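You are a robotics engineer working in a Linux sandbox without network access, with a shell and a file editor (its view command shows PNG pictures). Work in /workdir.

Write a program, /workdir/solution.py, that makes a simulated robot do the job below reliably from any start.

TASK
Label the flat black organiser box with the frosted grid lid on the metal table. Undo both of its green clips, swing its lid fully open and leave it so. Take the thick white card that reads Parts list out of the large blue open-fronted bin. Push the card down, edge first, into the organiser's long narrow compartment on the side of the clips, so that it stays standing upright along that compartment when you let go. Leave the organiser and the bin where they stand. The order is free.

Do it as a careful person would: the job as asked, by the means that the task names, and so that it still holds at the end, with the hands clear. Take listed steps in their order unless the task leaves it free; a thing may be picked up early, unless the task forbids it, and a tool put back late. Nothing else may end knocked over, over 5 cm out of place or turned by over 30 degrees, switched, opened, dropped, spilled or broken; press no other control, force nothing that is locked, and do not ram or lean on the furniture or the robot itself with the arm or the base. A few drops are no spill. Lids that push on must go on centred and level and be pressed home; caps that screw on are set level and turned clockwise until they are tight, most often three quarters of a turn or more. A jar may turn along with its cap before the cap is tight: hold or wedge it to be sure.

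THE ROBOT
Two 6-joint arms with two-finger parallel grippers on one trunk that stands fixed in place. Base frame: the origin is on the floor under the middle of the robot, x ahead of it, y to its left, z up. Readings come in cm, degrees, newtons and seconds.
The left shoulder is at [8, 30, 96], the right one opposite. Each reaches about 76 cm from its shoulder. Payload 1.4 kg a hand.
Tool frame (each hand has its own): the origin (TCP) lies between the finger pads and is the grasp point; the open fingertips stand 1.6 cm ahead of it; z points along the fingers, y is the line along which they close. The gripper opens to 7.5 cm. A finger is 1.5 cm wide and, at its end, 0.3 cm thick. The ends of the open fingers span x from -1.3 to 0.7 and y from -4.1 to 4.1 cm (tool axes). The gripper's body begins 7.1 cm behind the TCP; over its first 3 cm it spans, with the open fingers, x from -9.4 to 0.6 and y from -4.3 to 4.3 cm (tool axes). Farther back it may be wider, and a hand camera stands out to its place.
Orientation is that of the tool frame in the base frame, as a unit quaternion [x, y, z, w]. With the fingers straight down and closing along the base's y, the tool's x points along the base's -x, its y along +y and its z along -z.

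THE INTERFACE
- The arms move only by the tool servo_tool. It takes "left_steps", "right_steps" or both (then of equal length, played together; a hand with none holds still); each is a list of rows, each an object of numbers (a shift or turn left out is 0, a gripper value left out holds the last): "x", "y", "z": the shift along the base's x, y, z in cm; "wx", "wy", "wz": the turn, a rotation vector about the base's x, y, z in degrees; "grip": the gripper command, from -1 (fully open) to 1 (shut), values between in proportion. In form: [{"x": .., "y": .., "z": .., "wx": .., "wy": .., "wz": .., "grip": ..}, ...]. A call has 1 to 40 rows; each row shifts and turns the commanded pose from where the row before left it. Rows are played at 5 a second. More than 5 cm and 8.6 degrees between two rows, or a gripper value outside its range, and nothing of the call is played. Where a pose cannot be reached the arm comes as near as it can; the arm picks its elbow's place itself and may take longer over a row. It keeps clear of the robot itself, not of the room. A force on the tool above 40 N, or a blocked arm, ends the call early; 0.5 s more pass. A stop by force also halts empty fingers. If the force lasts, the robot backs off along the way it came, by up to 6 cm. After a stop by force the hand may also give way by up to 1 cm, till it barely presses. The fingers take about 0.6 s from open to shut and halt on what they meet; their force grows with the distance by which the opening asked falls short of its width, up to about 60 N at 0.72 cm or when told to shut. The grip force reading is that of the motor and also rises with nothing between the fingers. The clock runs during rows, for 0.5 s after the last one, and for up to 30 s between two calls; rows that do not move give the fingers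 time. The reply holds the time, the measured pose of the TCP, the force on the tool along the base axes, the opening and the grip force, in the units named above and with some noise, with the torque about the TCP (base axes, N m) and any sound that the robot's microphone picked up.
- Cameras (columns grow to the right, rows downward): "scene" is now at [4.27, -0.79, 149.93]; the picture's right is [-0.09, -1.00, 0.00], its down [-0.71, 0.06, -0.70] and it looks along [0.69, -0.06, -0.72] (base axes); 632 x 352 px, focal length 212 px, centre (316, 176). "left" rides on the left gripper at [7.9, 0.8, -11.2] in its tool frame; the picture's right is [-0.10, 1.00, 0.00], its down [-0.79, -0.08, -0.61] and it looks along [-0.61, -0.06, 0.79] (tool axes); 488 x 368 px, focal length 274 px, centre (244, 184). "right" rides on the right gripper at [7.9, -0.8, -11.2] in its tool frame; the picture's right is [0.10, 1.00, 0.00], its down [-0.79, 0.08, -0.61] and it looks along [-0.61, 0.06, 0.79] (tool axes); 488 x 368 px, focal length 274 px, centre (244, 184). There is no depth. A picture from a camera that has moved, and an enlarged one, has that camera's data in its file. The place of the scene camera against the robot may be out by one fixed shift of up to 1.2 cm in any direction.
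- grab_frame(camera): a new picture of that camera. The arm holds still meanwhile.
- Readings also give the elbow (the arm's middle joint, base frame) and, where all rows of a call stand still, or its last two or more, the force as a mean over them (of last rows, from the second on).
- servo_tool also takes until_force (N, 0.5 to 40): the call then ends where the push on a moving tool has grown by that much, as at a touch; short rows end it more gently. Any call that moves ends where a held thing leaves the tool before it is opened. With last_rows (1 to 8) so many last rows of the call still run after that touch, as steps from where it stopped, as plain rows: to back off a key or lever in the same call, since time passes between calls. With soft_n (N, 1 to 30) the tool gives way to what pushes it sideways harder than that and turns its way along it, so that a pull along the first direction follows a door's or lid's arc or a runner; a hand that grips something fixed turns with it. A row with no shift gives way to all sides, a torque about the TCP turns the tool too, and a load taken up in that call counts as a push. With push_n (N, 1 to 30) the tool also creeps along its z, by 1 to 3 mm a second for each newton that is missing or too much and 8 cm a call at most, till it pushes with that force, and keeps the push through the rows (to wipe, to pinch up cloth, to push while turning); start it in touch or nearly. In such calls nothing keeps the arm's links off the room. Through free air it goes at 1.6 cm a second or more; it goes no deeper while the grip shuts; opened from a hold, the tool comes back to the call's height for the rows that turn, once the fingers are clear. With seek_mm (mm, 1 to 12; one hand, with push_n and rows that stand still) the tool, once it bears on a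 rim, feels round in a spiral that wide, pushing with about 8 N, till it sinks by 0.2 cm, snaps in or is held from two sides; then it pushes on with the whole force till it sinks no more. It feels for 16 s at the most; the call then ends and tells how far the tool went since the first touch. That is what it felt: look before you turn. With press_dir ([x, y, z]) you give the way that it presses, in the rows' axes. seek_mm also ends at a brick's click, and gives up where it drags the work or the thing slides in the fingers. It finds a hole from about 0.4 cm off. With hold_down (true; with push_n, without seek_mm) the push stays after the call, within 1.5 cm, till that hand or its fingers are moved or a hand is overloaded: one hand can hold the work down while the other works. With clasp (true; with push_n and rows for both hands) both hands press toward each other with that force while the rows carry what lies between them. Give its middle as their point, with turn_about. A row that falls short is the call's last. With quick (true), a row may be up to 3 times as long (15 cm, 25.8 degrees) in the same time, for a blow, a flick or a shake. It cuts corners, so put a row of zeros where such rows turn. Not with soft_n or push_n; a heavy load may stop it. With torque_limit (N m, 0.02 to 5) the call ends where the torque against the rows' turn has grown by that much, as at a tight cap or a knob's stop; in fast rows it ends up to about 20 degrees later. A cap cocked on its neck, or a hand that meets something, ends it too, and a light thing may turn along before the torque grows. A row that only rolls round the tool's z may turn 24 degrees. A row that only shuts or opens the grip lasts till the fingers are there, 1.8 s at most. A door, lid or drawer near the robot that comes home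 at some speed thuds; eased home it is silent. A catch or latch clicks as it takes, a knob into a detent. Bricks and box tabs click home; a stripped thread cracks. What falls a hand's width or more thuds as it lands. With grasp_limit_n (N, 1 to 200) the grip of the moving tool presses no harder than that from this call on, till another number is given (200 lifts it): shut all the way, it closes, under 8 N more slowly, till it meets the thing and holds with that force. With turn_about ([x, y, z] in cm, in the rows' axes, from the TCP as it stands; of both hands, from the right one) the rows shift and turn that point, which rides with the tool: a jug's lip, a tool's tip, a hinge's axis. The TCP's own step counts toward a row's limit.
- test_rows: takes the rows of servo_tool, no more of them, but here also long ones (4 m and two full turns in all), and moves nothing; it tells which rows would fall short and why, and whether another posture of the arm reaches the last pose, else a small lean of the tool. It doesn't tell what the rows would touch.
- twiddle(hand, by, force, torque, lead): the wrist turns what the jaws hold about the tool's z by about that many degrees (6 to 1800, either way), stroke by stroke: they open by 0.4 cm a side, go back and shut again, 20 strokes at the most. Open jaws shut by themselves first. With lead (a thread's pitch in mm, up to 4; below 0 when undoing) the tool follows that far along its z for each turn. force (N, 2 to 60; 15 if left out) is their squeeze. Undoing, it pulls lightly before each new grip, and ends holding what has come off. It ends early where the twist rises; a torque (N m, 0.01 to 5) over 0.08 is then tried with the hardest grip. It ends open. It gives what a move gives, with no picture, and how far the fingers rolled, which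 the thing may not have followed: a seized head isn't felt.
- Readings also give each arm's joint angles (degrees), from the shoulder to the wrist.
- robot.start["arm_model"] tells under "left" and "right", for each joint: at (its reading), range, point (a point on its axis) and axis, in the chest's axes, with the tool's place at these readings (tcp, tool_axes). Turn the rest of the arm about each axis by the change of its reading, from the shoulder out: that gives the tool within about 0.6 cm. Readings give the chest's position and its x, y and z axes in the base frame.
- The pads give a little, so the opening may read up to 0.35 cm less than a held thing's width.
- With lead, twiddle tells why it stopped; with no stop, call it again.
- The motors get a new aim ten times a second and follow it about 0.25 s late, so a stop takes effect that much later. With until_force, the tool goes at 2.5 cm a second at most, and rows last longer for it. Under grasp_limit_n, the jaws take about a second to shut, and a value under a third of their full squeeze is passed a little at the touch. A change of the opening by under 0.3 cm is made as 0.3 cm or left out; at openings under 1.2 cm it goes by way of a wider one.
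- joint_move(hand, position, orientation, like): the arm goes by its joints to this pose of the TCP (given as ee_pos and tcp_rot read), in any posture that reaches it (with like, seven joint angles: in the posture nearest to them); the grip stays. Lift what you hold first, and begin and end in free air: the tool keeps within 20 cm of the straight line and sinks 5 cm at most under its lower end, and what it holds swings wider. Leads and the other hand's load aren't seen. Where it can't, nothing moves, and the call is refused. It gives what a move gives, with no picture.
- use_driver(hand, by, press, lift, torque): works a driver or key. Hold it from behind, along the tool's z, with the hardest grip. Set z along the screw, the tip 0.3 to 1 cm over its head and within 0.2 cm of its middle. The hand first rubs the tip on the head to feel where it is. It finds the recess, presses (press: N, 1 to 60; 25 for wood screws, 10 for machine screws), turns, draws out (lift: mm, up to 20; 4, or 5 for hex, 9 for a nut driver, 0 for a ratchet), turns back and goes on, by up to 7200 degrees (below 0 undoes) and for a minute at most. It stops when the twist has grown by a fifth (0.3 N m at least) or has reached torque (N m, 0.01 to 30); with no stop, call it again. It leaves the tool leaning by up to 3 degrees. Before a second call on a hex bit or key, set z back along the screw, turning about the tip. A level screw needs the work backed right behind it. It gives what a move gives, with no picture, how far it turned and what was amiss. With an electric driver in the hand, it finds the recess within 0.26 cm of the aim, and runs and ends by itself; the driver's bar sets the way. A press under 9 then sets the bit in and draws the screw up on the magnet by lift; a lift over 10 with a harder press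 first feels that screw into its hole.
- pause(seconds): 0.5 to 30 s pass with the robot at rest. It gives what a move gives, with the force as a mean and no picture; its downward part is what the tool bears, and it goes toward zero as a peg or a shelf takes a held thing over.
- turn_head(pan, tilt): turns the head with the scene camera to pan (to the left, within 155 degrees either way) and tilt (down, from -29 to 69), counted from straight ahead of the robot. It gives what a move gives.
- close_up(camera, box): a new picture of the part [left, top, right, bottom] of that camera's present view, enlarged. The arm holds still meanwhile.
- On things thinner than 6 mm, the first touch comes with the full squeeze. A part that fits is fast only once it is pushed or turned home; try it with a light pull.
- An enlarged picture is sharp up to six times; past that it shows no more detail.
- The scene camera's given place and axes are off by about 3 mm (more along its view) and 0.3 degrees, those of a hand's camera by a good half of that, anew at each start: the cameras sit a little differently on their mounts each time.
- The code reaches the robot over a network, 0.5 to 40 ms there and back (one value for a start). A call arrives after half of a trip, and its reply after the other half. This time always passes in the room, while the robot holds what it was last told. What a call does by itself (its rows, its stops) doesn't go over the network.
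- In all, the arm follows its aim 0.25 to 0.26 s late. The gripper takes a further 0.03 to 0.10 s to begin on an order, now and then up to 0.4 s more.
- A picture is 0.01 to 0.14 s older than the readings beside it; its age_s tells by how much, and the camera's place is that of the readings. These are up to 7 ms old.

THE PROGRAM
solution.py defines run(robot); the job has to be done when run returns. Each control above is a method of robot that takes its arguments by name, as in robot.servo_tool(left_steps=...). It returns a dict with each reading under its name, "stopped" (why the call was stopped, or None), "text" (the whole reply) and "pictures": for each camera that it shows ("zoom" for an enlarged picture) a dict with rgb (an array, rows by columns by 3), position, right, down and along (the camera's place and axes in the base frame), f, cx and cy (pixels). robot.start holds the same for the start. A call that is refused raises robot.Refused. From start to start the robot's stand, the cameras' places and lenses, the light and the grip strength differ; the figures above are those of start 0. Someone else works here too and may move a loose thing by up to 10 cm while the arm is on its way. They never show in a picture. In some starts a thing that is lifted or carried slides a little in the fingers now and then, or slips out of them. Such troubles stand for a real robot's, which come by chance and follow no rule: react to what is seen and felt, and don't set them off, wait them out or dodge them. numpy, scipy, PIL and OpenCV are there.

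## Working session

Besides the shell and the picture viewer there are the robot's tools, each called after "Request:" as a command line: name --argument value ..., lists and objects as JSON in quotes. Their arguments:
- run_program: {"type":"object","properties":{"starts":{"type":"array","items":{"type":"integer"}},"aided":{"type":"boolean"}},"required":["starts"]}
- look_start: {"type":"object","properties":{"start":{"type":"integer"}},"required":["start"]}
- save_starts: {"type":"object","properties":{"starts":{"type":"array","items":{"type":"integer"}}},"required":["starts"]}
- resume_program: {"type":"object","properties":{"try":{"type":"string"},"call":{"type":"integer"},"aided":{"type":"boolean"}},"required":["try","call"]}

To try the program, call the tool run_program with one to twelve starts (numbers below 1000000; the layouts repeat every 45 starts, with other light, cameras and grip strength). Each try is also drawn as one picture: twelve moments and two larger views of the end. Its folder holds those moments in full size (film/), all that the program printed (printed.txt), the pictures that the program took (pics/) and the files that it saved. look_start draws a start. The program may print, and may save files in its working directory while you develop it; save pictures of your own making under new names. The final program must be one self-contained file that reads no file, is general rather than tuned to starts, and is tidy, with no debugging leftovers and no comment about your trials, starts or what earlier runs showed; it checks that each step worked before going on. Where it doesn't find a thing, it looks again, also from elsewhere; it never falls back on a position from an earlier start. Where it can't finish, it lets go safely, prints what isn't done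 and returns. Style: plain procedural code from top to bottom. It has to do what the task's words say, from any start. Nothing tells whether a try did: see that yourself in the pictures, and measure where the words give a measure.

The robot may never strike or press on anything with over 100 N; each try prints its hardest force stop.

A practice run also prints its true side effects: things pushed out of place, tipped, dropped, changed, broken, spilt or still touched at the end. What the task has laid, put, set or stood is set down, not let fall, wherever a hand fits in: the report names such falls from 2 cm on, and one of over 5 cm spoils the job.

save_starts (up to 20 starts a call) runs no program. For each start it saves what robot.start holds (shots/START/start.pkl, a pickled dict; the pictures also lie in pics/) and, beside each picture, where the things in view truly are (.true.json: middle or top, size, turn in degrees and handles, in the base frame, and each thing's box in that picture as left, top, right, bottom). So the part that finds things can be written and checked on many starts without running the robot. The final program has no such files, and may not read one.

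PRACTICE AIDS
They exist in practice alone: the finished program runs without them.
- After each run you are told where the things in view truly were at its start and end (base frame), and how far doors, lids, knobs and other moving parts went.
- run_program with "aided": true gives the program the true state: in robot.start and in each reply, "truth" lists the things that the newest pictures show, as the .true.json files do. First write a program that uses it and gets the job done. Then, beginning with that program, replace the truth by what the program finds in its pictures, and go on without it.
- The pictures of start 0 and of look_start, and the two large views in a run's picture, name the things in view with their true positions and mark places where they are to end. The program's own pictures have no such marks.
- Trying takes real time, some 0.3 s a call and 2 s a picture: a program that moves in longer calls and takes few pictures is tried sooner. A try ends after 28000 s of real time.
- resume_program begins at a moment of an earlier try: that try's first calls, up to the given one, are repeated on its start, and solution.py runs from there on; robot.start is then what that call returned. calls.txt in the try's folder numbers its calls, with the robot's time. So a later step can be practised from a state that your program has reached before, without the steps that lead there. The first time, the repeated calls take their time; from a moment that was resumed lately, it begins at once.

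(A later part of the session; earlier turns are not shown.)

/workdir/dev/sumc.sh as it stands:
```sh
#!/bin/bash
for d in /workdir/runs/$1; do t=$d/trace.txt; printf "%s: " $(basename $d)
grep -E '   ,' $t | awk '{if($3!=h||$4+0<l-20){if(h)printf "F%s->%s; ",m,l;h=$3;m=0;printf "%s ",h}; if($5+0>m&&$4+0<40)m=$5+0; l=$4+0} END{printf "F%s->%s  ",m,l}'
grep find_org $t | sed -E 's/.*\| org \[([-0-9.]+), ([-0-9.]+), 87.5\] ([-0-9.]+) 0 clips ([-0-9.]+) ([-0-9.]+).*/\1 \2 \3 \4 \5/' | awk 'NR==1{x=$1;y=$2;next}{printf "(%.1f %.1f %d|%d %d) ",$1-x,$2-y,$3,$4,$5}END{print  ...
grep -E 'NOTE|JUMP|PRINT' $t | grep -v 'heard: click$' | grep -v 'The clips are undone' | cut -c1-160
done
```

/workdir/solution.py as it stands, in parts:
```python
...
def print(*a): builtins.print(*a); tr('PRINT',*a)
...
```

```bash
cd /workdir && dev/sumc.sh '068_*'; for s in 1 98 104; do echo == $s; grep -E 'GRIP|   ,|PRINT|sight|find_org' runs/068_start$s/trace.txt | cut -c1-200; done
```

```text
068_start1: left F3->81; right F4.5->82  (0.0 0.0 0|0 75) (0.0 0.1 0|0 75) (0.1 0.2 0|75 75) 
   80 NOTE ['swing_clip'] stopped in row 4 (right hand): the held thing left the tool; the commanded pose is now the measured one
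   88 PRINT Looking again: the right hand was stopped: stopped in row 4 (right hand): the held thing left the tool; the commanded pose is now the measured one
068_start104: right F3->12; left F5->76; right F4.5->79  (0.0 0.0 0|0 0) (0.0 0.0 0|0 75) (0.3 0.2 1|75 75) 
   34 NOTE ['swing_clip'] stopped in row 2 (right hand): the held thing left the tool; the commanded pose is now the measured one
   40 PRINT Looking again: the right hand was stopped: stopped in row 2 (right hand): the held thing left the tool; the commanded pose is now the measured one
068_start4408: right F6.5->72; left F6->73  (0.4 0.1 1|75 0) (0.6 0.0 0|75 75) 
068_start6610: left F9.5->76; right F9.5->75  (-0.3 0.1 1|0 75) (0.3 0.4 3|74 75) 
068_start91: right F8->75; left F6->77  (0.6 0.2 2|75 0) (0.5 0.2 2|75 74) 
068_start92: left F5->77; right F4.5->80  (0.3 -0.2 -1|0 75) (0.3 -0.2 -1|75 75) 
068_start96: right F6->81; left F7->77  (0.1 -0.1 0|75 0) (0.2 -0.1 -1|75 75) 
068_start98: left F6->81; right F3.5->82  (0.0 0.0 0|0 75) (0.0 0.0 0|0 75) (0.0 0.0 0|49 75) (0.0 0.1 0|75 75) 
   89 NOTE ['swing_clip'] stopped in row 2 (right hand): the held thing left the tool; the commanded pose is now the measured one
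   96 PRINT Looking again: the right hand was stopped: stopped in row 2 (right hand): the held thing left the tool; the commanded pose is now the measured one
  137 NOTE ['swing_clip'] stopped in row 4 (right hand): the held thing left the tool; the commanded pose is now the measured one
  144 PRINT Looking again: the right hand was stopped: stopped in row 4 (right hand): the held thing left the tool; the commanded pose is now the measured one
== 1
    5 find_organiser [ 53.93 -15.49  85.15] 0.1 [0.38 0.22] | org [54.0, -15.0, 87.5] 0.0 0 clips 0.0 0.0 lid -0.0
   17 sight left greenness [-0.32 -1.06  0.05  0.01 -1.09 -2.99] 1.0
   27 sight left greenness [-0.34 -1.05  0.07  0.04 -1.16 -2.94] 0.98
   33 GRIP left short None err [-0.14 -0.03  0.44] 3.96 | org [54.0, -15.0, 87.5] 0.0 0
   33    , left 0 2.5 | clips 0.0 0.0 org [54.0, -15.0, 87.5] 0.0 0 [2.0, -2.8, 1.8]
   35    , left 7 2 | clips 0.0 2.1 org [54.0, -15.0, 87.5] 0.0 0 [8.2, -8.9, 4.6]
   35    , left 9 3 | clips 0.0 4.8 org [54.0, -15.0, 87.5] 0.0 0 [8.0, -7.8, 3.9]
   36    , left 24 2 | clips 0.0 17.3 org [54.0, -15.0, 87.5] 0.0 0 [4.7, -4.1, 1.7]
   37    , left 52 2 | clips 0.0 45.3 org [54.0, -15.0, 87.5] 0.0 0 [5.2, -8.0, 1.5]
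   39    , left 81 2 | clips 0.0 73.6 org [54.0, -15.0, 87.5] 0.0 0 [2.0, 0.2, 0.6]
   55 find_organiser [ 53.86 -15.34  85.35] 0.7 [ 3.3  76.14] | org [54.0, -15.0, 87.5] 0.0 0 clips 0.0 75.0 lid -0.0
   67 sight right greenness [-0.27 -0.93 -0.03  1.96 -0.62 -0.82] 0.93
   75 sight right greenness [-0.21 -0.95 -0.03  2.02 -0.27 -0.85] 0.95
   80 GRIP right short None err [0.04 0.13 0.31] 3.96 | org [54.0, -15.0, 87.5] 0.0 0
   80    , right 3 2.5 | clips 0.0 75.0 org [54.0, -14.9, 87.5] 0.0 0 [0.7, -0.3, 2.8]
   88 PRINT Looking again: the right hand was stopped: stopped in row 4 (right hand): the held thing left the tool; the commanded pose is now the measured one
   97 find_organiser [ 53.88 -15.34  85.2 ] -0.0 [ 0.34 76.48] | org [54.0, -14.9, 87.5] 0.0 0 clips 0.0 75.0 lid -0.0
  109 sight right greenness [-0.21 -0.91 -0.08  1.69  0.18 -1.4 ] 0.95
  120 sight right greenness [-0.21 -0.93 -0.1   1.76  0.02 -1.35] 0.96
  126 GRIP right short None err [0.04 0.13 0.28] 4.0 | org [54.0, -14.9, 87.5] 0.0 0
  126    , right 0 2.5 | clips 0.0 75.0 org [54.0, -14.8, 87.5] 0.0 0 [-0.8, -0.3, 0.2]
  127    , right 4 3.5 | clips 2.2 75.0 org [54.0, -14.8, 87.5] 0.0 0 [6.0, 0.2, 1.9]
  128    , right 7 4.5 | clips 4.9 75.0 org [54.0, -14.8, 87.5] 0.0 0 [6.3, 1.6, 1.2]
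  129    , right 36 2 | clips 32.0 75.0 org [54.0, -14.8, 87.5] 0.0 0 [3.3, 0.3, 1.0]
  130    , right 62 2 | clips 53.6 75.0 org [54.0, -14.8, 87.5] 0.0 0 [6.8, 3.7, -0.2]
  132    , right 82 2 | clips 75.0 75.0 org [54.0, -14.8, 87.5] 0.0 0 [1.0, 1.4, 2.7]
  147 find_organiser [ 53.87 -15.28  85.33] -0.0 [76.23 75.94] | org [54.1, -14.8, 87.5] 0.0 0 clips 75.0 75.0 lid -0.0
== 98
    5 find_organiser [ 59.25 -10.14  84.75] 0.1 [0.57 0.18] | org [59.0, -10.0, 87.5] 0.0 0 clips 0.0 0.0 lid -0.0
   18 sight left greenness [ 0.42  0.3  -0.34  1.28 -0.39  1.2 ] 0.98
   28 sight left greenness [ 0.32  0.28 -0.33  1.35 -0.63  1.32] 0.98
   34 GRIP left short None err [-0.24  0.08 -0.12] 3.98 | org [59.0, -10.0, 87.5] 0.0 0
   34    , left 0 2.5 | clips 0.0 0.0 org [59.0, -10.0, 87.5] 0.0 0 [3.9, -4.5, 3.9]
   35    , left 7 2 | clips 0.0 2.7 org [59.0, -10.0, 87.5] 0.0 0 [6.2, -5.6, 4.0]
   36    , left 9 3 | clips 0.0 5.3 org [59.0, -10.0, 87.5] 0.0 0 [6.6, -5.4, 3.1]
   37    , left 12 4 | clips 0.0 7.1 org [59.0, -10.0, 87.5] 0.0 0 [7.0, -4.6, 2.9]
   38    , left 14 5 | clips 0.0 8.2 org [59.0, -10.0, 87.5] 0.0 0 [4.8, -1.0, 1.2]
   38    , left 15 6 | clips 0.0 9.2 org [59.0, -10.0, 87.5] 0.0 0 [5.5, -1.1, 2.1]
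   40    , left 43 2 | clips 0.0 37.0 org [59.0, -10.0, 87.5] 0.0 0 [4.4, -2.2, 1.9]
   41    , left 75 2 | clips 0.0 73.1 org [59.0, -10.0, 87.5] 0.0 0 [4.1, -5.1, 0.8]
   43    , left 80 2 | clips 0.0 75.0 org [59.0, -10.0, 87.5] 0.0 0 [-0.5, -4.1, 5.0]
   43    , left 81 3 | clips 0.0 75.0 org [59.0, -10.0, 87.5] 0.0 0 [-2.8, 0.8, 5.1]
   44    , left 81 4 | clips 0.0 75.0 org [59.0, -10.0, 87.5] 0.0 0 [-2.1, -0.6, 6.1]
   60 find_organiser [ 59.24 -10.13  84.78] 0.2 [-0.06 74.13] | org [59.0, -10.0, 87.5] 0.0 0 clips 0.0 75.0 lid -0.0
   72 sight right greenness [ 0.53  0.17  0.7   2.11 -2.76 -2.09] 0.95
   82 sight right greenness [ 0.51  0.18  0.71  2.17 -2.78 -2.04] 0.94
   88 GRIP right short None err [-0.27 -0.18 -0.  ] 3.96 | org [59.0, -10.0, 87.5] 0.0 0
   88    , right 0 2.5 | clips -0.0 75.0 org [59.0, -10.0, 87.5] 0.0 0 [-4.2, 0.1, 0.3]
   89    , right 3 3.5 | clips 1.9 75.0 org [59.0, -10.0, 87.5] 0.0 0 [8.0, 2.9, 1.9]
   96 PRINT Looking again: the right hand was stopped: stopped in row 2 (right hand): the held thing left the tool; the commanded pose is now the measured one
  106 find_organiser [ 59.22 -10.13  84.78] 0.1 [-0.4  74.14] | org [59.0, -10.0, 87.5] 0.0 0 clips 0.0 75.0 lid -0.0
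  118 sight right greenness [ 0.56  0.16  0.69  2.26 -2.72 -1.87] 0.95
  128 sight right greenness [ 0.55  0.16  0.69  2.27 -2.71 -1.89] 0.95
  133 GRIP right short None err [-0.37 -0.14  0.01] 3.96 | org [59.0, -10.0, 87.5] 0.0 0
  133    , right 0 2.5 | clips -0.0 75.0 org [59.0, -10.0, 87.5] 0.0 0 [-2.2, -0.2, 0.7]
  135    , right 4 3.5 | clips 2.1 75.0 org [59.0, -10.0, 87.5] 0.0 0 [7.2, 3.0, 1.1]
  136    , right 28 2 | clips 20.9 75.0 org [59.0, -10.0, 87.5] 0.0 0 [4.4, 1.4, -0.2]
  137    , right 58 2 | clips 46.0 75.0 org [59.0, -10.0, 87.5] 0.0 0 [6.7, 1.8, -0.1]
  144 PRINT Looking again: the right hand was stopped: stopped in row 4 (right hand): the held thing left the tool; the commanded pose is now the measured one
  154 find_organiser [ 59.18 -10.1   84.87] 0.1 [49.67 74.21] | org [59.0, -10.0, 87.5] 0.0 0 clips 49.0 75.0 lid -0.0
  166 sight right greenness [ 1.06  0.17  0.68  2.46  2.52 -4.42] 0.93
  175 sight right greenness [ 0.59  0.15  0.64  2.66 -3.57 -1.43] 0.9
  181 GRIP right short None err [-0.15  0.07  0.03] 4.0 | org [59.0, -10.0, 87.5] 0.0 0
  181    , right 50 2.5 | clips 50.2 75.0 org [59.0, -9.9, 87.5] 0.0 0 [0.7, 0.5, 1.2]
  182    , right 72 2 | clips 71.0 75.0 org [59.0, -9.9, 87.5] 0.0 0 [3.9, 0.2, 1.2]
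  183    , right 80 2 | clips 75.0 75.0 org [59.0, -10.0, 87.5] 0.0 0 [2.3, 0.7, 5.3]
  184    , right 81 3 | clips 75.0 75.0 org [59.0, -9.9, 87.5] 0.0 0 [0.3, -0.5, 6.8]
  185    , right 82 4 | clips 75.0 75.0 org [59.0, -9.9, 87.5] 0.0 0 [-0.1, -0.2, 6.6]
  201 find_organiser [ 59.2  -10.11  84.81] -0.2 [74.19 74.58] | org [59.0, -9.9, 87.5] 0.0 0 clips 75.0 75.0 lid -0.0
== 104
    5 find_organiser [49.05 -9.54 85.3 ] -0.3 [1.09 1.1 ] | org [49.0, -10.0, 87.5] 0.0 0 clips 0.0 0.0 lid -0.0
   17 sight right greenness [ 0.25 -0.37 -0.7  -3.28  1.68  0.17] 0.96
   26 sight right greenness [ 0.27 -0.37 -0.68 -3.3   2.1   0.13] 0.96
   32 GRIP right short None err [ 0.36 -0.03  0.69] 3.97 | org [49.0, -10.0, 87.5] 0.0 0
   32    , right 1 2.5 | clips -0.0 0.0 org [49.0, -10.0, 87.5] 0.0 0 [-1.9, -0.3, 0.1]
   33    , right 9 2 | clips 1.1 0.0 org [49.0, -10.0, 87.5] 0.0 0 [7.7, 2.3, 2.2]
   34    , right 12 3 | clips 1.2 0.0 org [49.0, -10.0, 87.5] 0.0 0 [5.6, 1.2, 1.4]
   40 PRINT Looking again: the right hand was stopped: stopped in row 2 (right hand): the held thing left the tool; the commanded pose is now the measured one
   49 find_organiser [49.05 -9.52 85.3 ] -0.4 [1.2 0.8] | org [49.0, -10.0, 87.5] 0.0 0 clips 0.0 0.0 lid -0.0
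   61 sight left greenness [-0.21  1.66 -0.39  2.39  0.86 -0.88] 0.99
   71 sight left greenness [-0.26  1.67 -0.4   2.37  0.58 -0.86] 1.0
   77 GRIP left short None err [-0.05  0.07  0.22] 3.99 | org [49.0, -10.0, 87.5] 0.0 0
   77    , left 1 2.5 | clips 0.0 0.0 org [49.0, -10.0, 87.5] 0.0 0 [-0.9, -0.8, 1.7]
   78    , left 7 2 | clips 0.0 2.1 org [49.0, -10.0, 87.5] 0.0 0 [2.1, -1.4, 1.9]
   79    , left 9 3 | clips 0.0 4.5 org [49.0, -10.0, 87.5] 0.0 0 [5.0, -3.5, 2.7]
   80    , left 11 4 | clips 0.0 5.1 org [49.0, -10.0, 87.5] 0.0 0 [5.7, -4.6, 4.0]
   81    , left 12 5 | clips 0.0 6.2 org [49.0, -10.0, 87.5] 0.0 0 [4.1, -0.5, 1.9]
   82    , left 28 2 | clips 0.0 22.5 org [49.0, -10.0, 87.5] 0.0 0 [1.0, -0.2, -0.1]
   83    , left 37 2 | clips 0.0 33.4 org [49.0, -10.0, 87.5] 0.0 0 [1.4, -3.1, 4.4]
   84    , left 46 2 | clips 0.0 43.2 org [49.0, -10.0, 87.5] 0.0 0 [-0.3, -2.5, 3.3]
   85    , left 61 2 | clips 0.0 60.7 org [49.0, -10.0, 87.5] 0.0 0 [-0.9, -1.3, 2.6]
   86    , left 75 2 | clips 0.0 75.0 org [49.0, -10.0, 87.5] 0.0 0 [0.3, -6.0, 3.4]
   86    , left 76 3 | clips 0.0 75.0 org [49.0, -10.0, 87.5] 0.0 0 [-3.8, -0.7, 6.0]
   88    , left 76 4 | clips 0.0 75.0 org [49.0, -10.0, 87.5] 0.0 0 [-4.9, -1.1, 5.1]
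  102 find_organiser [49.06 -9.55 85.28] -0.4 [ 0.96 75.83] | org [49.0, -10.0, 87.5] 0.0 0 clips 0.0 75.0 lid -0.0
  114 sight right greenness [ 0.23 -0.25 -0.69 -3.46  2.11  0.17] 0.96
  123 sight right greenness [ 0.19 -0.25 -0.68 -3.49  2.01  0.15] 0.97
  129 GRIP right short None err [0.27 0.13 0.58] 3.97 | org [49.0, -10.0, 87.5] 0.0 0
  129    , right 1 2.5 | clips 0.0 75.0 org [49.0, -10.0, 87.5] 0.0 0 [-1.9, -1.1, 0.8]
  130    , right 5 3.5 | clips 1.8 75.0 org [49.0, -10.0, 87.5] 0.0 0 [3.8, -0.4, -0.2]
  131    , right 8 4.5 | clips 4.2 75.0 org [49.0, -10.0, 87.5] 0.0 0 [3.6, 0.6, 0.6]
  132    , right 26 2 | clips 20.5 75.0 org [49.0, -10.0, 87.5] 0.0 0 [6.1, 1.4, 2.4]
  133    , right 36 2 | clips 30.9 75.0 org [49.0, -10.0, 87.5] 0.0 0 [1.9, 1.2, 4.0]
  134    , right 52 2 | clips 47.4 75.0 org [49.0, -10.0, 87.5] 0.0 0 [0.6, 0.5, 3.9]
  135    , right 69 2 | clips 67.2 75.0 org [49.0, -10.0, 87.5] 0.0 0 [1.2, 4.3, 4.1]
  136    , right 77 2 | clips 75.0 75.0 org [49.1, -9.9, 87.5] 0.0 0 [-7.2, -3.0, 8.4]
  136    , right 78 3 | clips 75.0 75.0 org [49.3, -9.8, 87.5] 1.0 0 [-4.9, -1.6, 8.8]
  137    , right 79 4 | clips 75.0 75.0 org [49.3, -9.8, 87.5] 1.0 0 [-3.9, -0.1, 7.2]
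  152 find_organiser [49.3  -9.39 85.31] 0.7 [76.18 76.44] | org [49.3, -9.8, 87.5] 1.0 0 clips 75.0 75.0 lid -0.0
```

```bash
cd /workdir && awk 'length>120{print FILENAME": "FNR": "length}' dev/sol.py; python -m pyflakes dev/sol.py 2>&1 | head; python - <<'E'
import re,ast
s=open('/workdir/dev/sol.py').read()
t=ast.parse(s)
names=[n.name for n in t.body if isinstance(n,ast.FunctionDef)]+[x.id for n in t.body if isinstance(n,ast.Assign) for x in n.targets if isinstance(x,ast.Name)]
print([n for n in names if len(re.findall(r'\b'+n+r'\b',s))<2])
E
grep -n "#" dev/sol.py | grep -v -- '-----'; sed -n 478,500p dev/sol.py; cp dev/sol.py solution.py; cp dev/sol.py dev/sol_069.py; wc -l solution.py
```

```text
python3.13: No module named pyflakes
['run']
62:# The card's frame: origin in the middle of its lower edge, the lettered face toward -x.
565:    deeper = np.clip((first - 15) / 25, 0, 1)  # a half-open clip points at the fingers and offers less to hold
def sight(robot, hand, solids, image_of):
    """Compare solids that the scene camera placed with the hand camera's view of them.

    Gives the shift and turn by which the hand truly lies off its readings.
    """
    pic, tcp = picture(robot, hand), tool(hand)[0]
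    image = image_of(pic)

    def model(error):
        return (solids - tcp - error[:3]) @ turned(*error[3:]) + tcp

    starts = [np.r_[-depth - best_shift(pic, image, solids + depth, 3.6, 0.6), 0, 0, 0]
              for depth in np.outer((0, -1.5, 1.5, -3, 3), pic["along"])]
    error, share = max((fit(pic, image, model, np.zeros(6), [1.5, 1.5, 1.5, 4, 4, 4], start) for start in starts),
                       key=lambda result: result[1])
    if share < 0.45 or np.linalg.norm(error[:3]) > 4 or np.linalg.norm(error[3:]) > 12:
        raise RuntimeError(f"the {hand} hand does not see its work where it was")
    return error[:3], turned(*error[3:])


def sight_clips(robot, hand, box):
    return sight(robot, hand, clip_solids(box, box["clips"]), greenness)

850 solution.py
```

Request:
run_program --starts '[105,106,107,108,109,110,111,112,113,114,115,116]'

```text
start 105: the program ran to its end; ended at 189 s after 168 calls; force stops 0; side effects: none; picture: runs/069_start105/film.png
truly, at the start (base frame, cm): near organiser front clip middle [40.7, -13.0, 89.3], turned to 0.0 degrees (shut 0.0, open 75.0); near organiser rear clip middle [40.7, 3.0, 89.3], turned to 0.0 degrees (shut 0.0, open 75.0); near organiser lid middle [48.6, -5.0, 90.4], turned to -0.0 degrees (shut 0.0, open 105.0); parts manual middle [51.2, 18.9, 93.6], turned -91.0 degrees; stacking bin middle [51.4, 27.0, 91.2], turned -91.0 degrees; parts organiser middle [49.0, -5.0, 87.5], turned 0.0 degrees; front pull cord middle [68.7, -12.5, 86.1]; lid pull block middle [73.5, -11.2, 86.8], turned -90.0 degrees; waffle iron lid middle [79.5, -29.6, 92.5], turned to -0.0 degrees (shut 0.0, open 100.0); waffle iron middle [79.9, -29.6, 87.7], turned -90.0 degrees; rear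 pull cord middle [75.5, -11.0, 86.2]; browning dial middle [80.5, -29.6, 95.4], turned to 0.0 degrees (shut 0.0, open 240.0); paper towel middle [82.8, -29.0, 85.0], its own corners [[65.8, -18.0, 85.0], [65.8, -40.0, 85.0], [99.8, -40.0, 85.0], [99.8, -18.0, 85.0]], 100% lying open; round flask middle [71.8, 44.5, 91.8], turned -90.0 degrees; control cabinet door middle [38.0, 42.1, 47.0], turned to 0.0 degrees (shut 0.0, open 115.0)
truly, at the end (base frame, cm): near organiser front clip middle [39.9, -13.2, 87.0], turned to 75.0 degrees (shut 0.0, open 75.0); near organiser rear clip middle [39.4, 2.8, 87.0], turned to 75.0 degrees (shut 0.0, open 75.0); near organiser lid middle [59.0, -4.6, 97.8], turned to 105.0 degrees (shut 0.0, open 105.0); parts manual middle [45.9, -4.7, 93.6], turned -179.0 degrees; near organiser compartment top [45.8, -5.0, 85.4], turned 2.0 degrees; stacking bin middle [51.4, 27.0, 91.2], turned -91.0 degrees; parts organiser middle [49.5, -4.9, 87.5], turned 2.0 degrees
truly, parts that move: near organiser front clip turns from 0 (shut) to 75 (open) degrees: 0 at the start, 0 to 75 on the way, 75 at the end; near organiser rear clip turns from 0 (shut) to 75 (open) degrees: 0 at the start, 0 to 75 on the way, 75 at the end; near organiser lid turns from 0 (shut) to 105 (open) degrees: -0 at the start, -0 to 105 on the way, 105 at the end; waffle iron lid turns from 0 (shut) to 100 (open) degrees: -0 at the start, -0 to -0 on the way, -0 at the end; browning dial turns from 0 (shut) to 240 (open) degrees: 0 at the start, 0 to 0 on the way, 0 at the end; control cabinet door turns from 0 (shut) to 115 (open) degrees: 0 at the start, 0 to 0 on the way, 0 at the end
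The clips are undone, the lid is open and the card stands in the organiser.

start 106: the program ran to its end; ended at 194 s after 163 calls; force stops 0; side effects: none; picture: runs/069_start106/film.png
truly, at the start (base frame, cm): near organiser front clip middle [45.7, -23.0, 89.3], turned to 0.0 degrees (shut 0.0, open 75.0); near organiser rear clip middle [45.7, -7.0, 89.3], turned to 0.0 degrees (shut 0.0, open 75.0); near organiser lid middle [53.6, -15.0, 90.4], turned to -0.0 degrees (shut 0.0, open 105.0); parts manual middle [56.0, 8.9, 93.6], turned -90.0 degrees; parts organiser middle [54.0, -15.0, 87.5], turned 0.0 degrees; stacking bin middle [56.0, 17.0, 91.2], turned -90.0 degrees; front pull cord middle [73.7, -22.5, 86.1]; lid pull block middle [78.5, -21.2, 86.8], turned -90.0 degrees; cabinet latch middle [42.6, 54.7, 59.5], turned to -0.0 degrees (shut 0.0, open 90.0); rear pull cord middle [80.5, -21.0, 86.2]; control cabinet door middle [43.0, 32.1, 47.0], turned to 0.0 degrees (shut 0.0, open 115.0)
truly, at the end (base frame, cm): near organiser front clip middle [44.5, -23.1, 87.0], turned to 75.0 degrees (shut 0.0, open 75.0); near organiser rear clip middle [44.4, -7.1, 87.0], turned to 75.0 degrees (shut 0.0, open 75.0); near organiser lid middle [63.8, -14.9, 97.8], turned to 105.0 degrees (shut 0.0, open 105.0); parts manual middle [50.9, -15.8, 93.6], turned -180.0 degrees; near organiser compartment top [50.6, -15.0, 85.4], turned 1.0 degrees; stacking bin middle [56.0, 17.0, 91.2], turned -90.0 degrees; parts organiser middle [54.3, -15.0, 87.5], turned 1.0 degrees
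truly, parts that move: near organiser front clip turns from 0 (shut) to 75 (open) degrees: 0 at the start, 0 to 75 on the way, 75 at the end; near organiser rear clip turns from 0 (shut) to 75 (open) degrees: 0 at the start, 0 to 75 on the way, 75 at the end; near organiser lid turns from 0 (shut) to 105 (open) degrees: -0 at the start, -0 to 105 on the way, 105 at the end; cabinet latch turns from 0 (shut) to 90 (open) degrees: -0 at the start, -0 to -0 on the way, -0 at the end; control cabinet door turns from 0 (shut) to 115 (open) degrees: 0 at the start, 0 to 0 on the way, 0 at the end; waffle iron lid turns from 0 (shut) to 100 (open) degrees: -0 at the start, -0 to -0 on the way, -0 at the end; browning dial turns from 0 (shut) to 240 (open) degrees: 0 at the start, 0 to 0 on the way, 0 at the end
The clips are undone, the lid is open and the card stands in the organiser.

start 107: the program ran to its end; ended at 201 s after 172 calls; force stops 0; side effects: none; picture: runs/069_start107/film.png
truly, at the start (base frame, cm): near organiser front clip middle [45.7, -18.0, 89.3], turned to 0.0 degrees (shut 0.0, open 75.0); near organiser rear clip middle [45.7, -2.0, 89.3], turned to 0.0 degrees (shut 0.0, open 75.0); near organiser lid middle [53.6, -10.0, 90.4], turned to -0.0 degrees (shut 0.0, open 105.0); parts manual middle [56.0, 13.9, 93.6], turned -90.0 degrees; near organiser compartment top [50.3, -10.0, 85.4], turned 0.0 degrees; parts organiser middle [54.0, -10.0, 87.5], turned 0.0 degrees; stacking bin middle [56.0, 22.0, 91.2], turned -90.0 degrees; front pull cord middle [73.7, -17.5, 86.1]; lid pull block middle [78.5, -16.2, 86.8], turned -90.0 degrees; rear pull cord middle [80.5, -16.0, 86.2]; cabinet latch middle [42.6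, 59.7, 59.5], turned to -0.0 degrees (shut 0.0, open 90.0); control cabinet door middle [43.0, 37.1, 47.0], turned to 0.0 degrees (shut 0.0, open 115.0)
truly, at the end (base frame, cm): near organiser front clip middle [45.2, -18.4, 87.0], turned to 75.0 degrees (shut 0.0, open 75.0); near organiser rear clip middle [44.7, -2.4, 87.0], turned to 75.0 degrees (shut 0.0, open 75.0); near organiser lid middle [64.3, -9.9, 97.8], turned to 105.0 degrees (shut 0.0, open 105.0); parts manual middle [51.8, -10.5, 93.6], turned -177.0 degrees; near organiser compartment top [51.1, -10.2, 85.4], turned 2.0 degrees; stacking bin middle [56.0, 22.0, 91.2], turned -90.0 degrees; parts organiser middle [54.8, -10.1, 87.5], turned 2.0 degrees
truly, parts that move: near organiser front clip turns from 0 (shut) to 75 (open) degrees: 0 at the start, 0 to 75 on the way, 75 at the end; near organiser rear clip turns from 0 (shut) to 75 (open) degrees: 0 at the start, 0 to 75 on the way, 75 at the end; near organiser lid turns from 0 (shut) to 105 (open) degrees: -0 at the start, -0 to 105 on the way, 105 at the end; cabinet latch turns from 0 (shut) to 90 (open) degrees: -0 at the start, -0 to -0 on the way, -0 at the end; control cabinet door turns from 0 (shut) to 115 (open) degrees: 0 at the start, 0 to 0 on the way, 0 at the end; waffle iron lid turns from 0 (shut) to 100 (open) degrees: -0 at the start, -0 to -0 on the way, -0 at the end; browning dial turns from 0 (shut) to 240 (open) degrees: 0 at the start, 0 to 0 on the way, 0 at the end
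The clips are undone, the lid is open and the card stands in the organiser.

start 108: the program ran to its end; ended at 195 s after 167 calls; force stops 0; side effects: none; picture: runs/069_start108/film.png
truly, at the start (base frame, cm): near organiser front clip middle [50.7, -18.0, 89.3], turned to 0.0 degrees (shut 0.0, open 75.0); near organiser rear clip middle [50.7, -2.0, 89.3], turned to 0.0 degrees (shut 0.0, open 75.0); near organiser lid middle [58.6, -10.0, 90.4], turned to -0.0 degrees (shut 0.0, open 105.0); parts manual middle [61.0, 13.9, 93.6], turned -90.0 degrees; near organiser compartment top [55.3, -10.0, 85.4], turned 0.0 degrees; stacking bin middle [61.0, 22.0, 91.2], turned -90.0 degrees; parts organiser middle [59.0, -10.0, 87.5], turned 0.0 degrees; front pull cord middle [78.7, -17.5, 86.1]; cabinet latch middle [47.6, 59.7, 59.5], turned to -0.0 degrees (shut 0.0, open 90.0); control cabinet door middle [48.0, 37.1, 47.0], turned to 0.0 degrees (shut 0.0, open 115.0); round flask middle [81.8, 39.5, 91.8], turned -90.0 degrees
truly, at the end (base frame, cm): near organiser front clip middle [50.0, -18.3, 87.0], turned to 75.0 degrees (shut 0.0, open 75.0); near organiser rear clip middle [49.5, -2.3, 87.0], turned to 75.0 degrees (shut 0.0, open 75.0); near organiser lid middle [69.1, -9.7, 97.8], turned to 105.0 degrees (shut 0.0, open 105.0); parts manual middle [56.5, -10.6, 93.6], turned -178.0 degrees; near organiser compartment top [55.8, -10.1, 85.4], turned 2.0 degrees; stacking bin middle [61.0, 22.0, 91.2], turned -90.0 degrees
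truly, parts that move: near organiser front clip turns from 0 (shut) to 75 (open) degrees: 0 at the start, 0 to 75 on the way, 75 at the end; near organiser rear clip turns from 0 (shut) to 75 (open) degrees: 0 at the start, 0 to 75 on the way, 75 at the end; near organiser lid turns from 0 (shut) to 105 (open) degrees: -0 at the start, -0 to 105 on the way, 105 at the end; cabinet latch turns from 0 (shut) to 90 (open) degrees: -0 at the start, -0 to -0 on the way, -0 at the end; control cabinet door turns from 0 (shut) to 115 (open) degrees: 0 at the start, 0 to 0 on the way, 0 at the end; waffle iron lid turns from 0 (shut) to 100 (open) degrees: -0 at the start, -0 to -0 on the way, -0 at the end; browning dial turns from 0 (shut) to 240 (open) degrees: 0 at the start, 0 to 0 on the way, 0 at the end
The clips are undone, the lid is open and the card stands in the organiser.

start 109: the program ran to its end; ended at 187 s after 166 calls; force stops 0; side effects: none; picture: runs/069_start109/film.png
truly, at the start (base frame, cm): near organiser front clip middle [40.7, -18.0, 89.3], turned to 0.0 degrees (shut 0.0, open 75.0); near organiser rear clip middle [40.7, -2.0, 89.3], turned to 0.0 degrees (shut 0.0, open 75.0); near organiser lid middle [48.6, -10.0, 90.4], turned to -0.0 degrees (shut 0.0, open 105.0); parts manual middle [51.0, 13.9, 93.6], turned -90.0 degrees; parts organiser middle [49.0, -10.0, 87.5], turned 0.0 degrees; stacking bin middle [51.0, 22.0, 91.2], turned -90.0 degrees; front pull cord middle [68.7, -17.5, 86.1]; lid pull block middle [73.5, -16.2, 86.8], turned -90.0 degrees; rear pull cord middle [75.5, -16.0, 86.2]; waffle iron lid middle [79.5, -34.6, 92.5], turned to -0.0 degrees (shut 0.0, open 100.0); waffle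 iron middle [79.9, -34.6, 87.7], turned -90.0 degrees; browning dial middle [80.5, -34.6, 95.4], turned to 0.0 degrees (shut 0.0, open 240.0); cabinet latch middle [37.6, 59.7, 59.5], turned to -0.0 degrees (shut 0.0, open 90.0); round flask middle [71.8, 39.5, 91.8], turned -90.0 degrees; control cabinet door middle [38.0, 37.1, 47.0], turned to 0.0 degrees (shut 0.0, open 115.0); paper towel middle [82.8, -34.0, 85.0], its own corners [[65.8, -23.0, 85.0], [65.8, -45.0, 85.0], [99.8, -45.0, 85.0], [99.8, -23.0, 85.0]], 100% lying open
truly, at the end (base frame, cm): near organiser front clip middle [40.0, -18.1, 87.0], turned to 75.0 degrees (shut 0.0, open 75.0); near organiser rear clip middle [39.6, -2.1, 87.0], turned to 75.0 degrees (shut 0.0, open 75.0); near organiser lid middle [59.1, -9.7, 97.8], turned to 105.0 degrees (shut 0.0, open 105.0); parts manual middle [46.2, -10.3, 93.6], turned -179.0 degrees; near organiser compartment top [45.9, -10.0, 85.4], turned 1.0 degrees; stacking bin middle [51.0, 22.0, 91.2], turned -90.0 degrees; parts organiser middle [49.6, -9.9, 87.5], turned 1.0 degrees
truly, parts that move: near organiser front clip turns from 0 (shut) to 75 (open) degrees: 0 at the start, 0 to 75 on the way, 75 at the end; near organiser rear clip turns from 0 (shut) to 75 (open) degrees: 0 at the start, 0 to 75 on the way, 75 at the end; near organiser lid turns from 0 (shut) to 105 (open) degrees: -0 at the start, -0 to 105 on the way, 105 at the end; waffle iron lid turns from 0 (shut) to 100 (open) degrees: -0 at the start, -0 to -0 on the way, -0 at the end; browning dial turns from 0 (shut) to 240 (open) degrees: 0 at the start, 0 to 0 on the way, 0 at the end; cabinet latch turns from 0 (shut) to 90 (open) degrees: -0 at the start,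 -0 to -0 on the way, -0 at the end; control cabinet door turns from 0 (shut) to 115 (open) degrees: 0 at the start, 0 to 0 on the way, 0 at the end
The clips are undone, the lid is open and the card stands in the organiser.

start 110: the program ran to its end; ended at 191 s after 166 calls; force stops 0; side effects: none; picture: runs/069_start110/film.png
truly, at the start (base frame, cm): near organiser front clip middle [40.7, -13.0, 89.3], turned to 0.0 degrees (shut 0.0, open 75.0); near organiser rear clip middle [40.7, 3.0, 89.3], turned to 0.0 degrees (shut 0.0, open 75.0); near organiser lid middle [48.6, -5.0, 90.4], turned to -0.0 degrees (shut 0.0, open 105.0); parts manual middle [51.0, 18.9, 93.6], turned -90.0 degrees; stacking bin middle [51.0, 27.0, 91.2], turned -90.0 degrees; parts organiser middle [49.0, -5.0, 87.5], turned 0.0 degrees; front pull cord middle [68.7, -12.5, 86.1]; lid pull block middle [73.5, -11.2, 86.8], turned -90.0 degrees; waffle iron lid middle [79.5, -29.6, 92.5], turned to -0.0 degrees (shut 0.0, open 100.0); waffle iron middle [79.9, -29.6, 87.7], turned -90.0 degrees; rear pull cord middle [75.5, -11.0, 86.2]; browning dial middle [80.5, -29.6, 95.4], turned to 0.0 degrees (shut 0.0, open 240.0); paper towel middle [82.8, -29.0, 85.0], its own corners [[65.8, -18.0, 85.0], [65.8, -40.0, 85.0], [99.8, -40.0, 85.0], [99.8, -18.0, 85.0]], 100% lying open; round flask middle [71.8, 44.5, 91.8], turned -90.0 degrees; control cabinet door middle [38.0, 42.1, 47.0], turned to 0.0 degrees (shut 0.0, open 115.0)
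truly, at the end (base frame, cm): near organiser front clip middle [39.6, -13.0, 87.0], turned to 75.0 degrees (shut 0.0, open 75.0); near organiser rear clip middle [39.5, 3.0, 87.0], turned to 75.0 degrees (shut 0.0, open 75.0); near organiser lid middle [58.7, -4.9, 97.9], turned to 103.0 degrees (shut 0.0, open 105.0); parts manual middle [46.1, -5.5, 93.6], turned -180.0 degrees; near organiser compartment top [45.7, -5.0, 85.4], turned 1.0 degrees; stacking bin middle [51.0, 27.0, 91.2], turned -90.0 degrees; parts organiser middle [49.4, -5.0, 87.5], turned 1.0 degrees
truly, parts that move: near organiser front clip turns from 0 (shut) to 75 (open) degrees: 0 at the start, 0 to 75 on the way, 75 at the end; near organiser rear clip turns from 0 (shut) to 75 (open) degrees: 0 at the start, 0 to 75 on the way, 75 at the end; near organiser lid turns from 0 (shut) to 105 (open) degrees: -0 at the start, -0 to 103 on the way, 103 at the end; waffle iron lid turns from 0 (shut) to 100 (open) degrees: -0 at the start, -0 to -0 on the way, -0 at the end; browning dial turns from 0 (shut) to 240 (open) degrees: 0 at the start, 0 to 0 on the way, 0 at the end; control cabinet door turns from 0 (shut) to 115 (open) degrees: 0 at the start, 0 to 0 on the way, 0 at the end
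The clips are undone, the lid is open and the card stands in the organiser.

start 111: the program ran to its end; ended at 246 s after 211 calls; force stops 0; side effects: none; picture: runs/069_start111/film.png
truly, at the start (base frame, cm): near organiser front clip middle [45.7, -23.0, 89.3], turned to 0.0 degrees (shut 0.0, open 75.0); near organiser rear clip middle [45.7, -7.0, 89.3], turned to 0.0 degrees (shut 0.0, open 75.0); near organiser lid middle [53.6, -15.0, 90.4], turned to -0.0 degrees (shut 0.0, open 105.0); parts manual middle [56.0, 8.9, 93.6], turned -90.0 degrees; parts organiser middle [54.0, -15.0, 87.5], turned 0.0 degrees; stacking bin middle [56.0, 17.0, 91.2], turned -90.0 degrees; front pull cord middle [73.7, -22.5, 86.1]; lid pull block middle [78.5, -21.2, 86.8], turned -90.0 degrees; cabinet latch middle [42.6, 54.7, 59.5], turned to -0.0 degrees (shut 0.0, open 90.0); rear pull cord middle [80.5, -21.0, 86.2]; control cabinet door middle [43.0, 32.1, 47.0], turned to 0.0 degrees (shut 0.0, open 115.0)
truly, at the end (base frame, cm): near organiser front clip middle [44.6, -23.1, 87.0], turned to 75.0 degrees (shut 0.0, open 75.0); near organiser rear clip middle [44.5, -7.1, 87.0], turned to 75.0 degrees (shut 0.0, open 75.0); near organiser lid middle [63.9, -14.9, 97.8], turned to 105.0 degrees (shut 0.0, open 105.0); parts manual middle [50.9, -15.2, 93.6], turned -180.0 degrees; near organiser compartment top [50.7, -15.0, 85.4], turned 0.0 degrees; stacking bin middle [56.0, 17.0, 91.2], turned -90.0 degrees; parts organiser middle [54.4, -15.0, 87.5], turned 0.0 degrees
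truly, parts that move: near organiser front clip turns from 0 (shut) to 75 (open) degrees: 0 at the start, 0 to 75 on the way, 75 at the end; near organiser rear clip turns from 0 (shut) to 75 (open) degrees: 0 at the start, 0 to 75 on the way, 75 at the end; near organiser lid turns from 0 (shut) to 105 (open) degrees: -0 at the start, -0 to 105 on the way, 105 at the end; cabinet latch turns from 0 (shut) to 90 (open) degrees: -0 at the start, -0 to -0 on the way, -0 at the end; control cabinet door turns from 0 (shut) to 115 (open) degrees: 0 at the start, 0 to 0 on the way, 0 at the end; waffle iron lid turns from 0 (shut) to 100 (open) degrees: -0 at the start, -0 to -0 on the way, -0 at the end; browning dial turns from 0 (shut) to 240 (open) degrees: 0 at the start, 0 to 0 on the way, 0 at the end
The clips are undone, the lid is open and the card stands in the organiser.

start 112: the program ran to its end; ended at 213 s after 187 calls; force stops 0; side effects: none; picture: runs/069_start112/film.png
truly, at the start (base frame, cm): near organiser front clip middle [45.7, -18.0, 89.3], turned to 0.0 degrees (shut 0.0, open 75.0); near organiser rear clip middle [45.7, -2.0, 89.3], turned to 0.0 degrees (shut 0.0, open 75.0); near organiser lid middle [53.6, -10.0, 90.4], turned to -0.0 degrees (shut 0.0, open 105.0); parts manual middle [56.0, 13.9, 93.6], turned -90.0 degrees; near organiser compartment top [50.3, -10.0, 85.4], turned 0.0 degrees; parts organiser middle [54.0, -10.0, 87.5], turned 0.0 degrees; stacking bin middle [56.0, 22.0, 91.2], turned -90.0 degrees; front pull cord middle [73.7, -17.5, 86.1]; lid pull block middle [78.5, -16.2, 86.8], turned -90.0 degrees; cabinet latch middle [42.6, 59.7, 59.5], turned to -0.0 degrees (shut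 0.0, open 90.0); rear pull cord middle [80.5, -16.0, 86.2]; control cabinet door middle [43.0, 37.1, 47.0], turned to 0.0 degrees (shut 0.0, open 115.0)
truly, at the end (base frame, cm): near organiser front clip middle [44.4, -18.0, 87.3], turned to 68.0 degrees (shut 0.0, open 75.0); near organiser rear clip middle [44.4, -2.0, 87.0], turned to 75.0 degrees (shut 0.0, open 75.0); near organiser lid middle [63.8, -10.1, 97.8], turned to 105.0 degrees (shut 0.0, open 105.0); parts manual middle [50.9, -10.7, 93.6], turned -180.0 degrees; near organiser compartment top [50.5, -10.0, 85.4], turned 0.0 degrees; stacking bin middle [56.0, 22.0, 91.2], turned -90.0 degrees; parts organiser middle [54.2, -10.0, 87.5], turned 0.0 degrees
truly, parts that move: near organiser front clip turns from 0 (shut) to 75 (open) degrees: 0 at the start, 0 to 68 on the way, 68 at the end; near organiser rear clip turns from 0 (shut) to 75 (open) degrees: 0 at the start, 0 to 75 on the way, 75 at the end; near organiser lid turns from 0 (shut) to 105 (open) degrees: -0 at the start, -0 to 105 on the way, 105 at the end; cabinet latch turns from 0 (shut) to 90 (open) degrees: -0 at the start, -0 to -0 on the way, -0 at the end; control cabinet door turns from 0 (shut) to 115 (open) degrees: 0 at the start, 0 to 0 on the way, 0 at the end; waffle iron lid turns from 0 (shut) to 100 (open) degrees: -0 at the start, -0 to -0 on the way, -0 at the end; browning dial turns from 0 (shut) to 240 (open) degrees: 0 at the start, 0 to 0 on the way, 0 at the end
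Looking again: the left hand was stopped: stopped in row 2 (left hand): the held thing left the tool; the commanded pose is now the measured one
The clips are undone, the lid is open and the card stands in the organiser.

start 113: the program ran to its end; ended at 202 s after 174 calls; force stops 0; side effects: none; picture: runs/069_start113/film.png
truly, at the start (base frame, cm): near organiser front clip middle [50.7, -18.0, 89.3], turned to 0.0 degrees (shut 0.0, open 75.0); near organiser rear clip middle [50.7, -2.0, 89.3], turned to 0.0 degrees (shut 0.0, open 75.0); near organiser lid middle [58.6, -10.0, 90.4], turned to -0.0 degrees (shut 0.0, open 105.0); parts manual middle [61.0, 13.9, 93.6], turned -90.0 degrees; near organiser compartment top [55.3, -10.0, 85.4], turned 0.0 degrees; stacking bin middle [61.0, 22.0, 91.2], turned -90.0 degrees; parts organiser middle [59.0, -10.0, 87.5], turned 0.0 degrees; front pull cord middle [78.7, -17.5, 86.1]; cabinet latch middle [47.6, 59.7, 59.5], turned to -0.0 degrees (shut 0.0, open 90.0); control cabinet door middle [48.0, 37.1, 47.0], turned to 0.0 degrees (shut 0.0, open 115.0); round flask middle [81.8, 39.5, 91.8], turned -90.0 degrees
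truly, at the end (base frame, cm): near organiser front clip middle [50.1, -18.4, 87.0], turned to 75.0 degrees (shut 0.0, open 75.0); near organiser rear clip middle [49.7, -2.4, 87.0], turned to 75.0 degrees (shut 0.0, open 75.0); near organiser lid middle [69.2, -9.9, 97.8], turned to 105.0 degrees (shut 0.0, open 105.0); parts manual middle [56.2, -10.7, 93.6], turned -178.0 degrees; near organiser compartment top [56.0, -10.2, 85.4], turned 1.0 degrees; stacking bin middle [61.0, 22.0, 91.2], turned -90.0 degrees
truly, parts that move: near organiser front clip turns from 0 (shut) to 75 (open) degrees: 0 at the start, 0 to 75 on the way, 75 at the end; near organiser rear clip turns from 0 (shut) to 75 (open) degrees: 0 at the start, 0 to 75 on the way, 75 at the end; near organiser lid turns from 0 (shut) to 105 (open) degrees: -0 at the start, -0 to 105 on the way, 105 at the end; cabinet latch turns from 0 (shut) to 90 (open) degrees: -0 at the start, -0 to -0 on the way, -0 at the end; control cabinet door turns from 0 (shut) to 115 (open) degrees: 0 at the start, 0 to 0 on the way, 0 at the end; waffle iron lid turns from 0 (shut) to 100 (open) degrees: -0 at the start, -0 to -0 on the way, -0 at the end; browning dial turns from 0 (shut) to 240 (open) degrees: 0 at the start, 0 to 0 on the way, 0 at the end
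The clips are undone, the lid is open and the card stands in the organiser.

start 114: the program ran to its end; ended at 226 s after 197 calls; force stops 0; side effects: none; picture: runs/069_start114/film.png
truly, at the start (base frame, cm): near organiser front clip middle [40.7, -18.0, 89.3], turned to 0.0 degrees (shut 0.0, open 75.0); near organiser rear clip middle [40.7, -2.0, 89.3], turned to 0.0 degrees (shut 0.0, open 75.0); near organiser lid middle [48.6, -10.0, 90.4], turned to -0.0 degrees (shut 0.0, open 105.0); parts manual middle [51.0, 13.9, 93.6], turned -90.0 degrees; parts organiser middle [49.0, -10.0, 87.5], turned 0.0 degrees; stacking bin middle [51.0, 22.0, 91.2], turned -90.0 degrees; front pull cord middle [68.7, -17.5, 86.1]; lid pull block middle [73.5, -16.2, 86.8], turned -90.0 degrees; rear pull cord middle [75.5, -16.0, 86.2]; waffle iron lid middle [79.5, -34.6, 92.5], turned to -0.0 degrees (shut 0.0, open 100.0); waffle iron middle [79.9, -34.6, 87.7], turned -90.0 degrees; browning dial middle [80.5, -34.6, 95.4], turned to 0.0 degrees (shut 0.0, open 240.0); cabinet latch middle [37.6, 59.7, 59.5], turned to -0.0 degrees (shut 0.0, open 90.0); round flask middle [71.8, 39.5, 91.8], turned -90.0 degrees; control cabinet door middle [38.0, 37.1, 47.0], turned to 0.0 degrees (shut 0.0, open 115.0); paper towel middle [82.8, -34.0, 85.0], its own corners [[65.8, -23.0, 85.0], [65.8, -45.0, 85.0], [99.8, -45.0, 85.0], [99.8, -23.0, 85.0]], 100% lying open
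truly, at the end (base frame, cm): near organiser front clip middle [39.4, -18.0, 87.0], turned to 75.0 degrees (shut 0.0, open 75.0); near organiser rear clip middle [39.3, -2.0, 87.0], turned to 75.0 degrees (shut 0.0, open 75.0); near organiser lid middle [58.7, -9.9, 97.8], turned to 105.0 degrees (shut 0.0, open 105.0); parts manual middle [46.2, -10.4, 93.6], turned -180.0 degrees; near organiser compartment top [45.5, -10.0, 85.4], turned 0.0 degrees; stacking bin middle [51.0, 22.0, 91.2], turned -90.0 degrees; parts organiser middle [49.2, -9.9, 87.5], turned 0.0 degrees
truly, parts that move: near organiser front clip turns from 0 (shut) to 75 (open) degrees: 0 at the start, 0 to 75 on the way, 75 at the end; near organiser rear clip turns from 0 (shut) to 75 (open) degrees: 0 at the start, 0 to 75 on the way, 75 at the end; near organiser lid turns from 0 (shut) to 105 (open) degrees: -0 at the start, -0 to 105 on the way, 105 at the end; waffle iron lid turns from 0 (shut) to 100 (open) degrees: -0 at the start, -0 to -0 on the way, -0 at the end; browning dial turns from 0 (shut) to 240 (open) degrees: 0 at the start, 0 to 0 on the way, 0 at the end; cabinet latch turns from 0 (shut) to 90 (open) degrees: -0 at the start, -0 to -0 on the way, -0 at the end; control cabinet door turns from 0 (shut) to 115 (open) degrees: 0 at the start, 0 to 0 on the way, 0 at the end
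Looking again: the right hand was stopped: stopped in row 2 (right hand): the held thing left the tool; the commanded pose is now the measured one
The clips are undone, the lid is open and the card stands in the organiser.

start 115: the program ran to its end; ended at 238 s after 205 calls; force stops 0; side effects: none; picture: runs/069_start115/film.png
truly, at the start (base frame, cm): near organiser front clip middle [40.7, -13.0, 89.3], turned to 0.0 degrees (shut 0.0, open 75.0); near organiser rear clip middle [40.7, 3.0, 89.3], turned to 0.0 degrees (shut 0.0, open 75.0); near organiser lid middle [48.6, -5.0, 90.4], turned to -0.0 degrees (shut 0.0, open 105.0); parts manual middle [51.0, 18.9, 93.6], turned -90.0 degrees; stacking bin middle [51.0, 27.0, 91.2], turned -90.0 degrees; parts organiser middle [49.0, -5.0, 87.5], turned 0.0 degrees; front pull cord middle [68.7, -12.5, 86.1]; lid pull block middle [73.5, -11.2, 86.8], turned -90.0 degrees; waffle iron lid middle [79.5, -29.6, 92.5], turned to -0.0 degrees (shut 0.0, open 100.0); waffle iron middle [79.9, -29.6, 87.7], turned -90.0 degrees; rear pull cord middle [75.5, -11.0, 86.2]; browning dial middle [80.5, -29.6, 95.4], turned to 0.0 degrees (shut 0.0, open 240.0); paper towel middle [82.8, -29.0, 85.0], its own corners [[65.8, -18.0, 85.0], [65.8, -40.0, 85.0], [99.8, -40.0, 85.0], [99.8, -18.0, 85.0]], 100% lying open; round flask middle [71.8, 44.5, 91.8], turned -90.0 degrees; control cabinet door middle [38.0, 42.1, 47.0], turned to 0.0 degrees (shut 0.0, open 115.0)
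truly, at the end (base frame, cm): near organiser front clip middle [39.6, -13.1, 87.0], turned to 75.0 degrees (shut 0.0, open 75.0); near organiser rear clip middle [39.4, 2.9, 87.0], turned to 75.0 degrees (shut 0.0, open 75.0); near organiser lid middle [58.9, -4.9, 97.8], turned to 105.0 degrees (shut 0.0, open 105.0); parts manual middle [46.5, -5.4, 93.6], turned -179.0 degrees; near organiser compartment top [45.7, -5.1, 85.4], turned 1.0 degrees; stacking bin middle [51.0, 27.0, 91.2], turned -90.0 degrees; parts organiser middle [49.3, -5.0, 87.5], turned 1.0 degrees
truly, parts that move: near organiser front clip turns from 0 (shut) to 75 (open) degrees: 0 at the start, 0 to 75 on the way, 75 at the end; near organiser rear clip turns from 0 (shut) to 75 (open) degrees: 0 at the start, 0 to 75 on the way, 75 at the end; near organiser lid turns from 0 (shut) to 105 (open) degrees: -0 at the start, -0 to 105 on the way, 105 at the end; waffle iron lid turns from 0 (shut) to 100 (open) degrees: -0 at the start, -0 to -0 on the way, -0 at the end; browning dial turns from 0 (shut) to 240 (open) degrees: 0 at the start, 0 to 0 on the way, 0 at the end; control cabinet door turns from 0 (shut) to 115 (open) degrees: 0 at the start, 0 to 0 on the way, 0 at the end
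Looking again: the left hand was stopped: stopped in row 1 (left hand): the held thing left the tool; the commanded pose is now the measured one
The clips are undone, the lid is open and the card stands in the organiser.

start 116: the program ran to its end; ended at 231 s after 197 calls; force stops 0; side effects: none; picture: runs/069_start116/film.png
truly, at the start (base frame, cm): near organiser front clip middle [45.7, -23.0, 89.3], turned to 0.0 degrees (shut 0.0, open 75.0); near organiser rear clip middle [45.7, -7.0, 89.3], turned to 0.0 degrees (shut 0.0, open 75.0); near organiser lid middle [53.6, -15.0, 90.4], turned to -0.0 degrees (shut 0.0, open 105.0); parts manual middle [56.0, 8.9, 93.6], turned -90.0 degrees; parts organiser middle [54.0, -15.0, 87.5], turned 0.0 degrees; stacking bin middle [56.0, 17.0, 91.2], turned -90.0 degrees; front pull cord middle [73.7, -22.5, 86.1]; lid pull block middle [78.5, -21.2, 86.8], turned -90.0 degrees; cabinet latch middle [42.6, 54.7, 59.5], turned to -0.0 degrees (shut 0.0, open 90.0); rear pull cord middle [80.5, -21.0, 86.2]; control cabinet door middle [43.0, 32.1, 47.0], turned to 0.0 degrees (shut 0.0, open 115.0)
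truly, at the end (base frame, cm): near organiser front clip middle [44.3, -22.9, 87.0], turned to 75.0 degrees (shut 0.0, open 75.0); near organiser rear clip middle [44.3, -6.9, 87.1], turned to 74.1 degrees (shut 0.0, open 75.0); near organiser lid middle [63.7, -14.9, 97.8], turned to 105.0 degrees (shut 0.0, open 105.0); parts manual middle [51.0, -15.2, 93.6], turned -179.0 degrees; near organiser compartment top [50.4, -14.9, 85.4], turned 0.0 degrees; stacking bin middle [56.0, 17.0, 91.2], turned -90.0 degrees; parts organiser middle [54.1, -14.9, 87.5], turned 0.0 degrees
truly, parts that move: near organiser front clip turns from 0 (shut) to 75 (open) degrees: 0 at the start, 0 to 75 on the way, 75 at the end; near organiser rear clip turns from 0 (shut) to 75 (open) degrees: 0 at the start, 0 to 75 on the way, 74.1 at the end; near organiser lid turns from 0 (shut) to 105 (open) degrees: -0 at the start, -0 to 105 on the way, 105 at the end; cabinet latch turns from 0 (shut) to 90 (open) degrees: -0 at the start, -0 to -0 on the way, -0 at the end; control cabinet door turns from 0 (shut) to 115 (open) degrees: 0 at the start, 0 to 0 on the way, 0 at the end; waffle iron lid turns from 0 (shut) to 100 (open) degrees: -0 at the start, -0 to -0 on the way, -0 at the end; browning dial turns from 0 (shut) to 240 (open) degrees: 0 at the start, 0 to 0 on the way, 0 at the end
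Looking again: the left hand was stopped: stopped in row 2 (left hand): the held thing left the tool; the commanded pose is now the measured one
The clips are undone, the lid is open and the card stands in the organiser.
```

```bash
cd /workdir && ls runs/069_start112; for s in 112 114 115 116; do echo "== $s"; grep -n -B7 -A1 "left the tool" runs/069_start$s/calls.txt | cut -c1-260; done
```

```text
calls.txt
film
film.png
pics
printed.txt
solution.py
== 112
== 114
== 115
== 116
```

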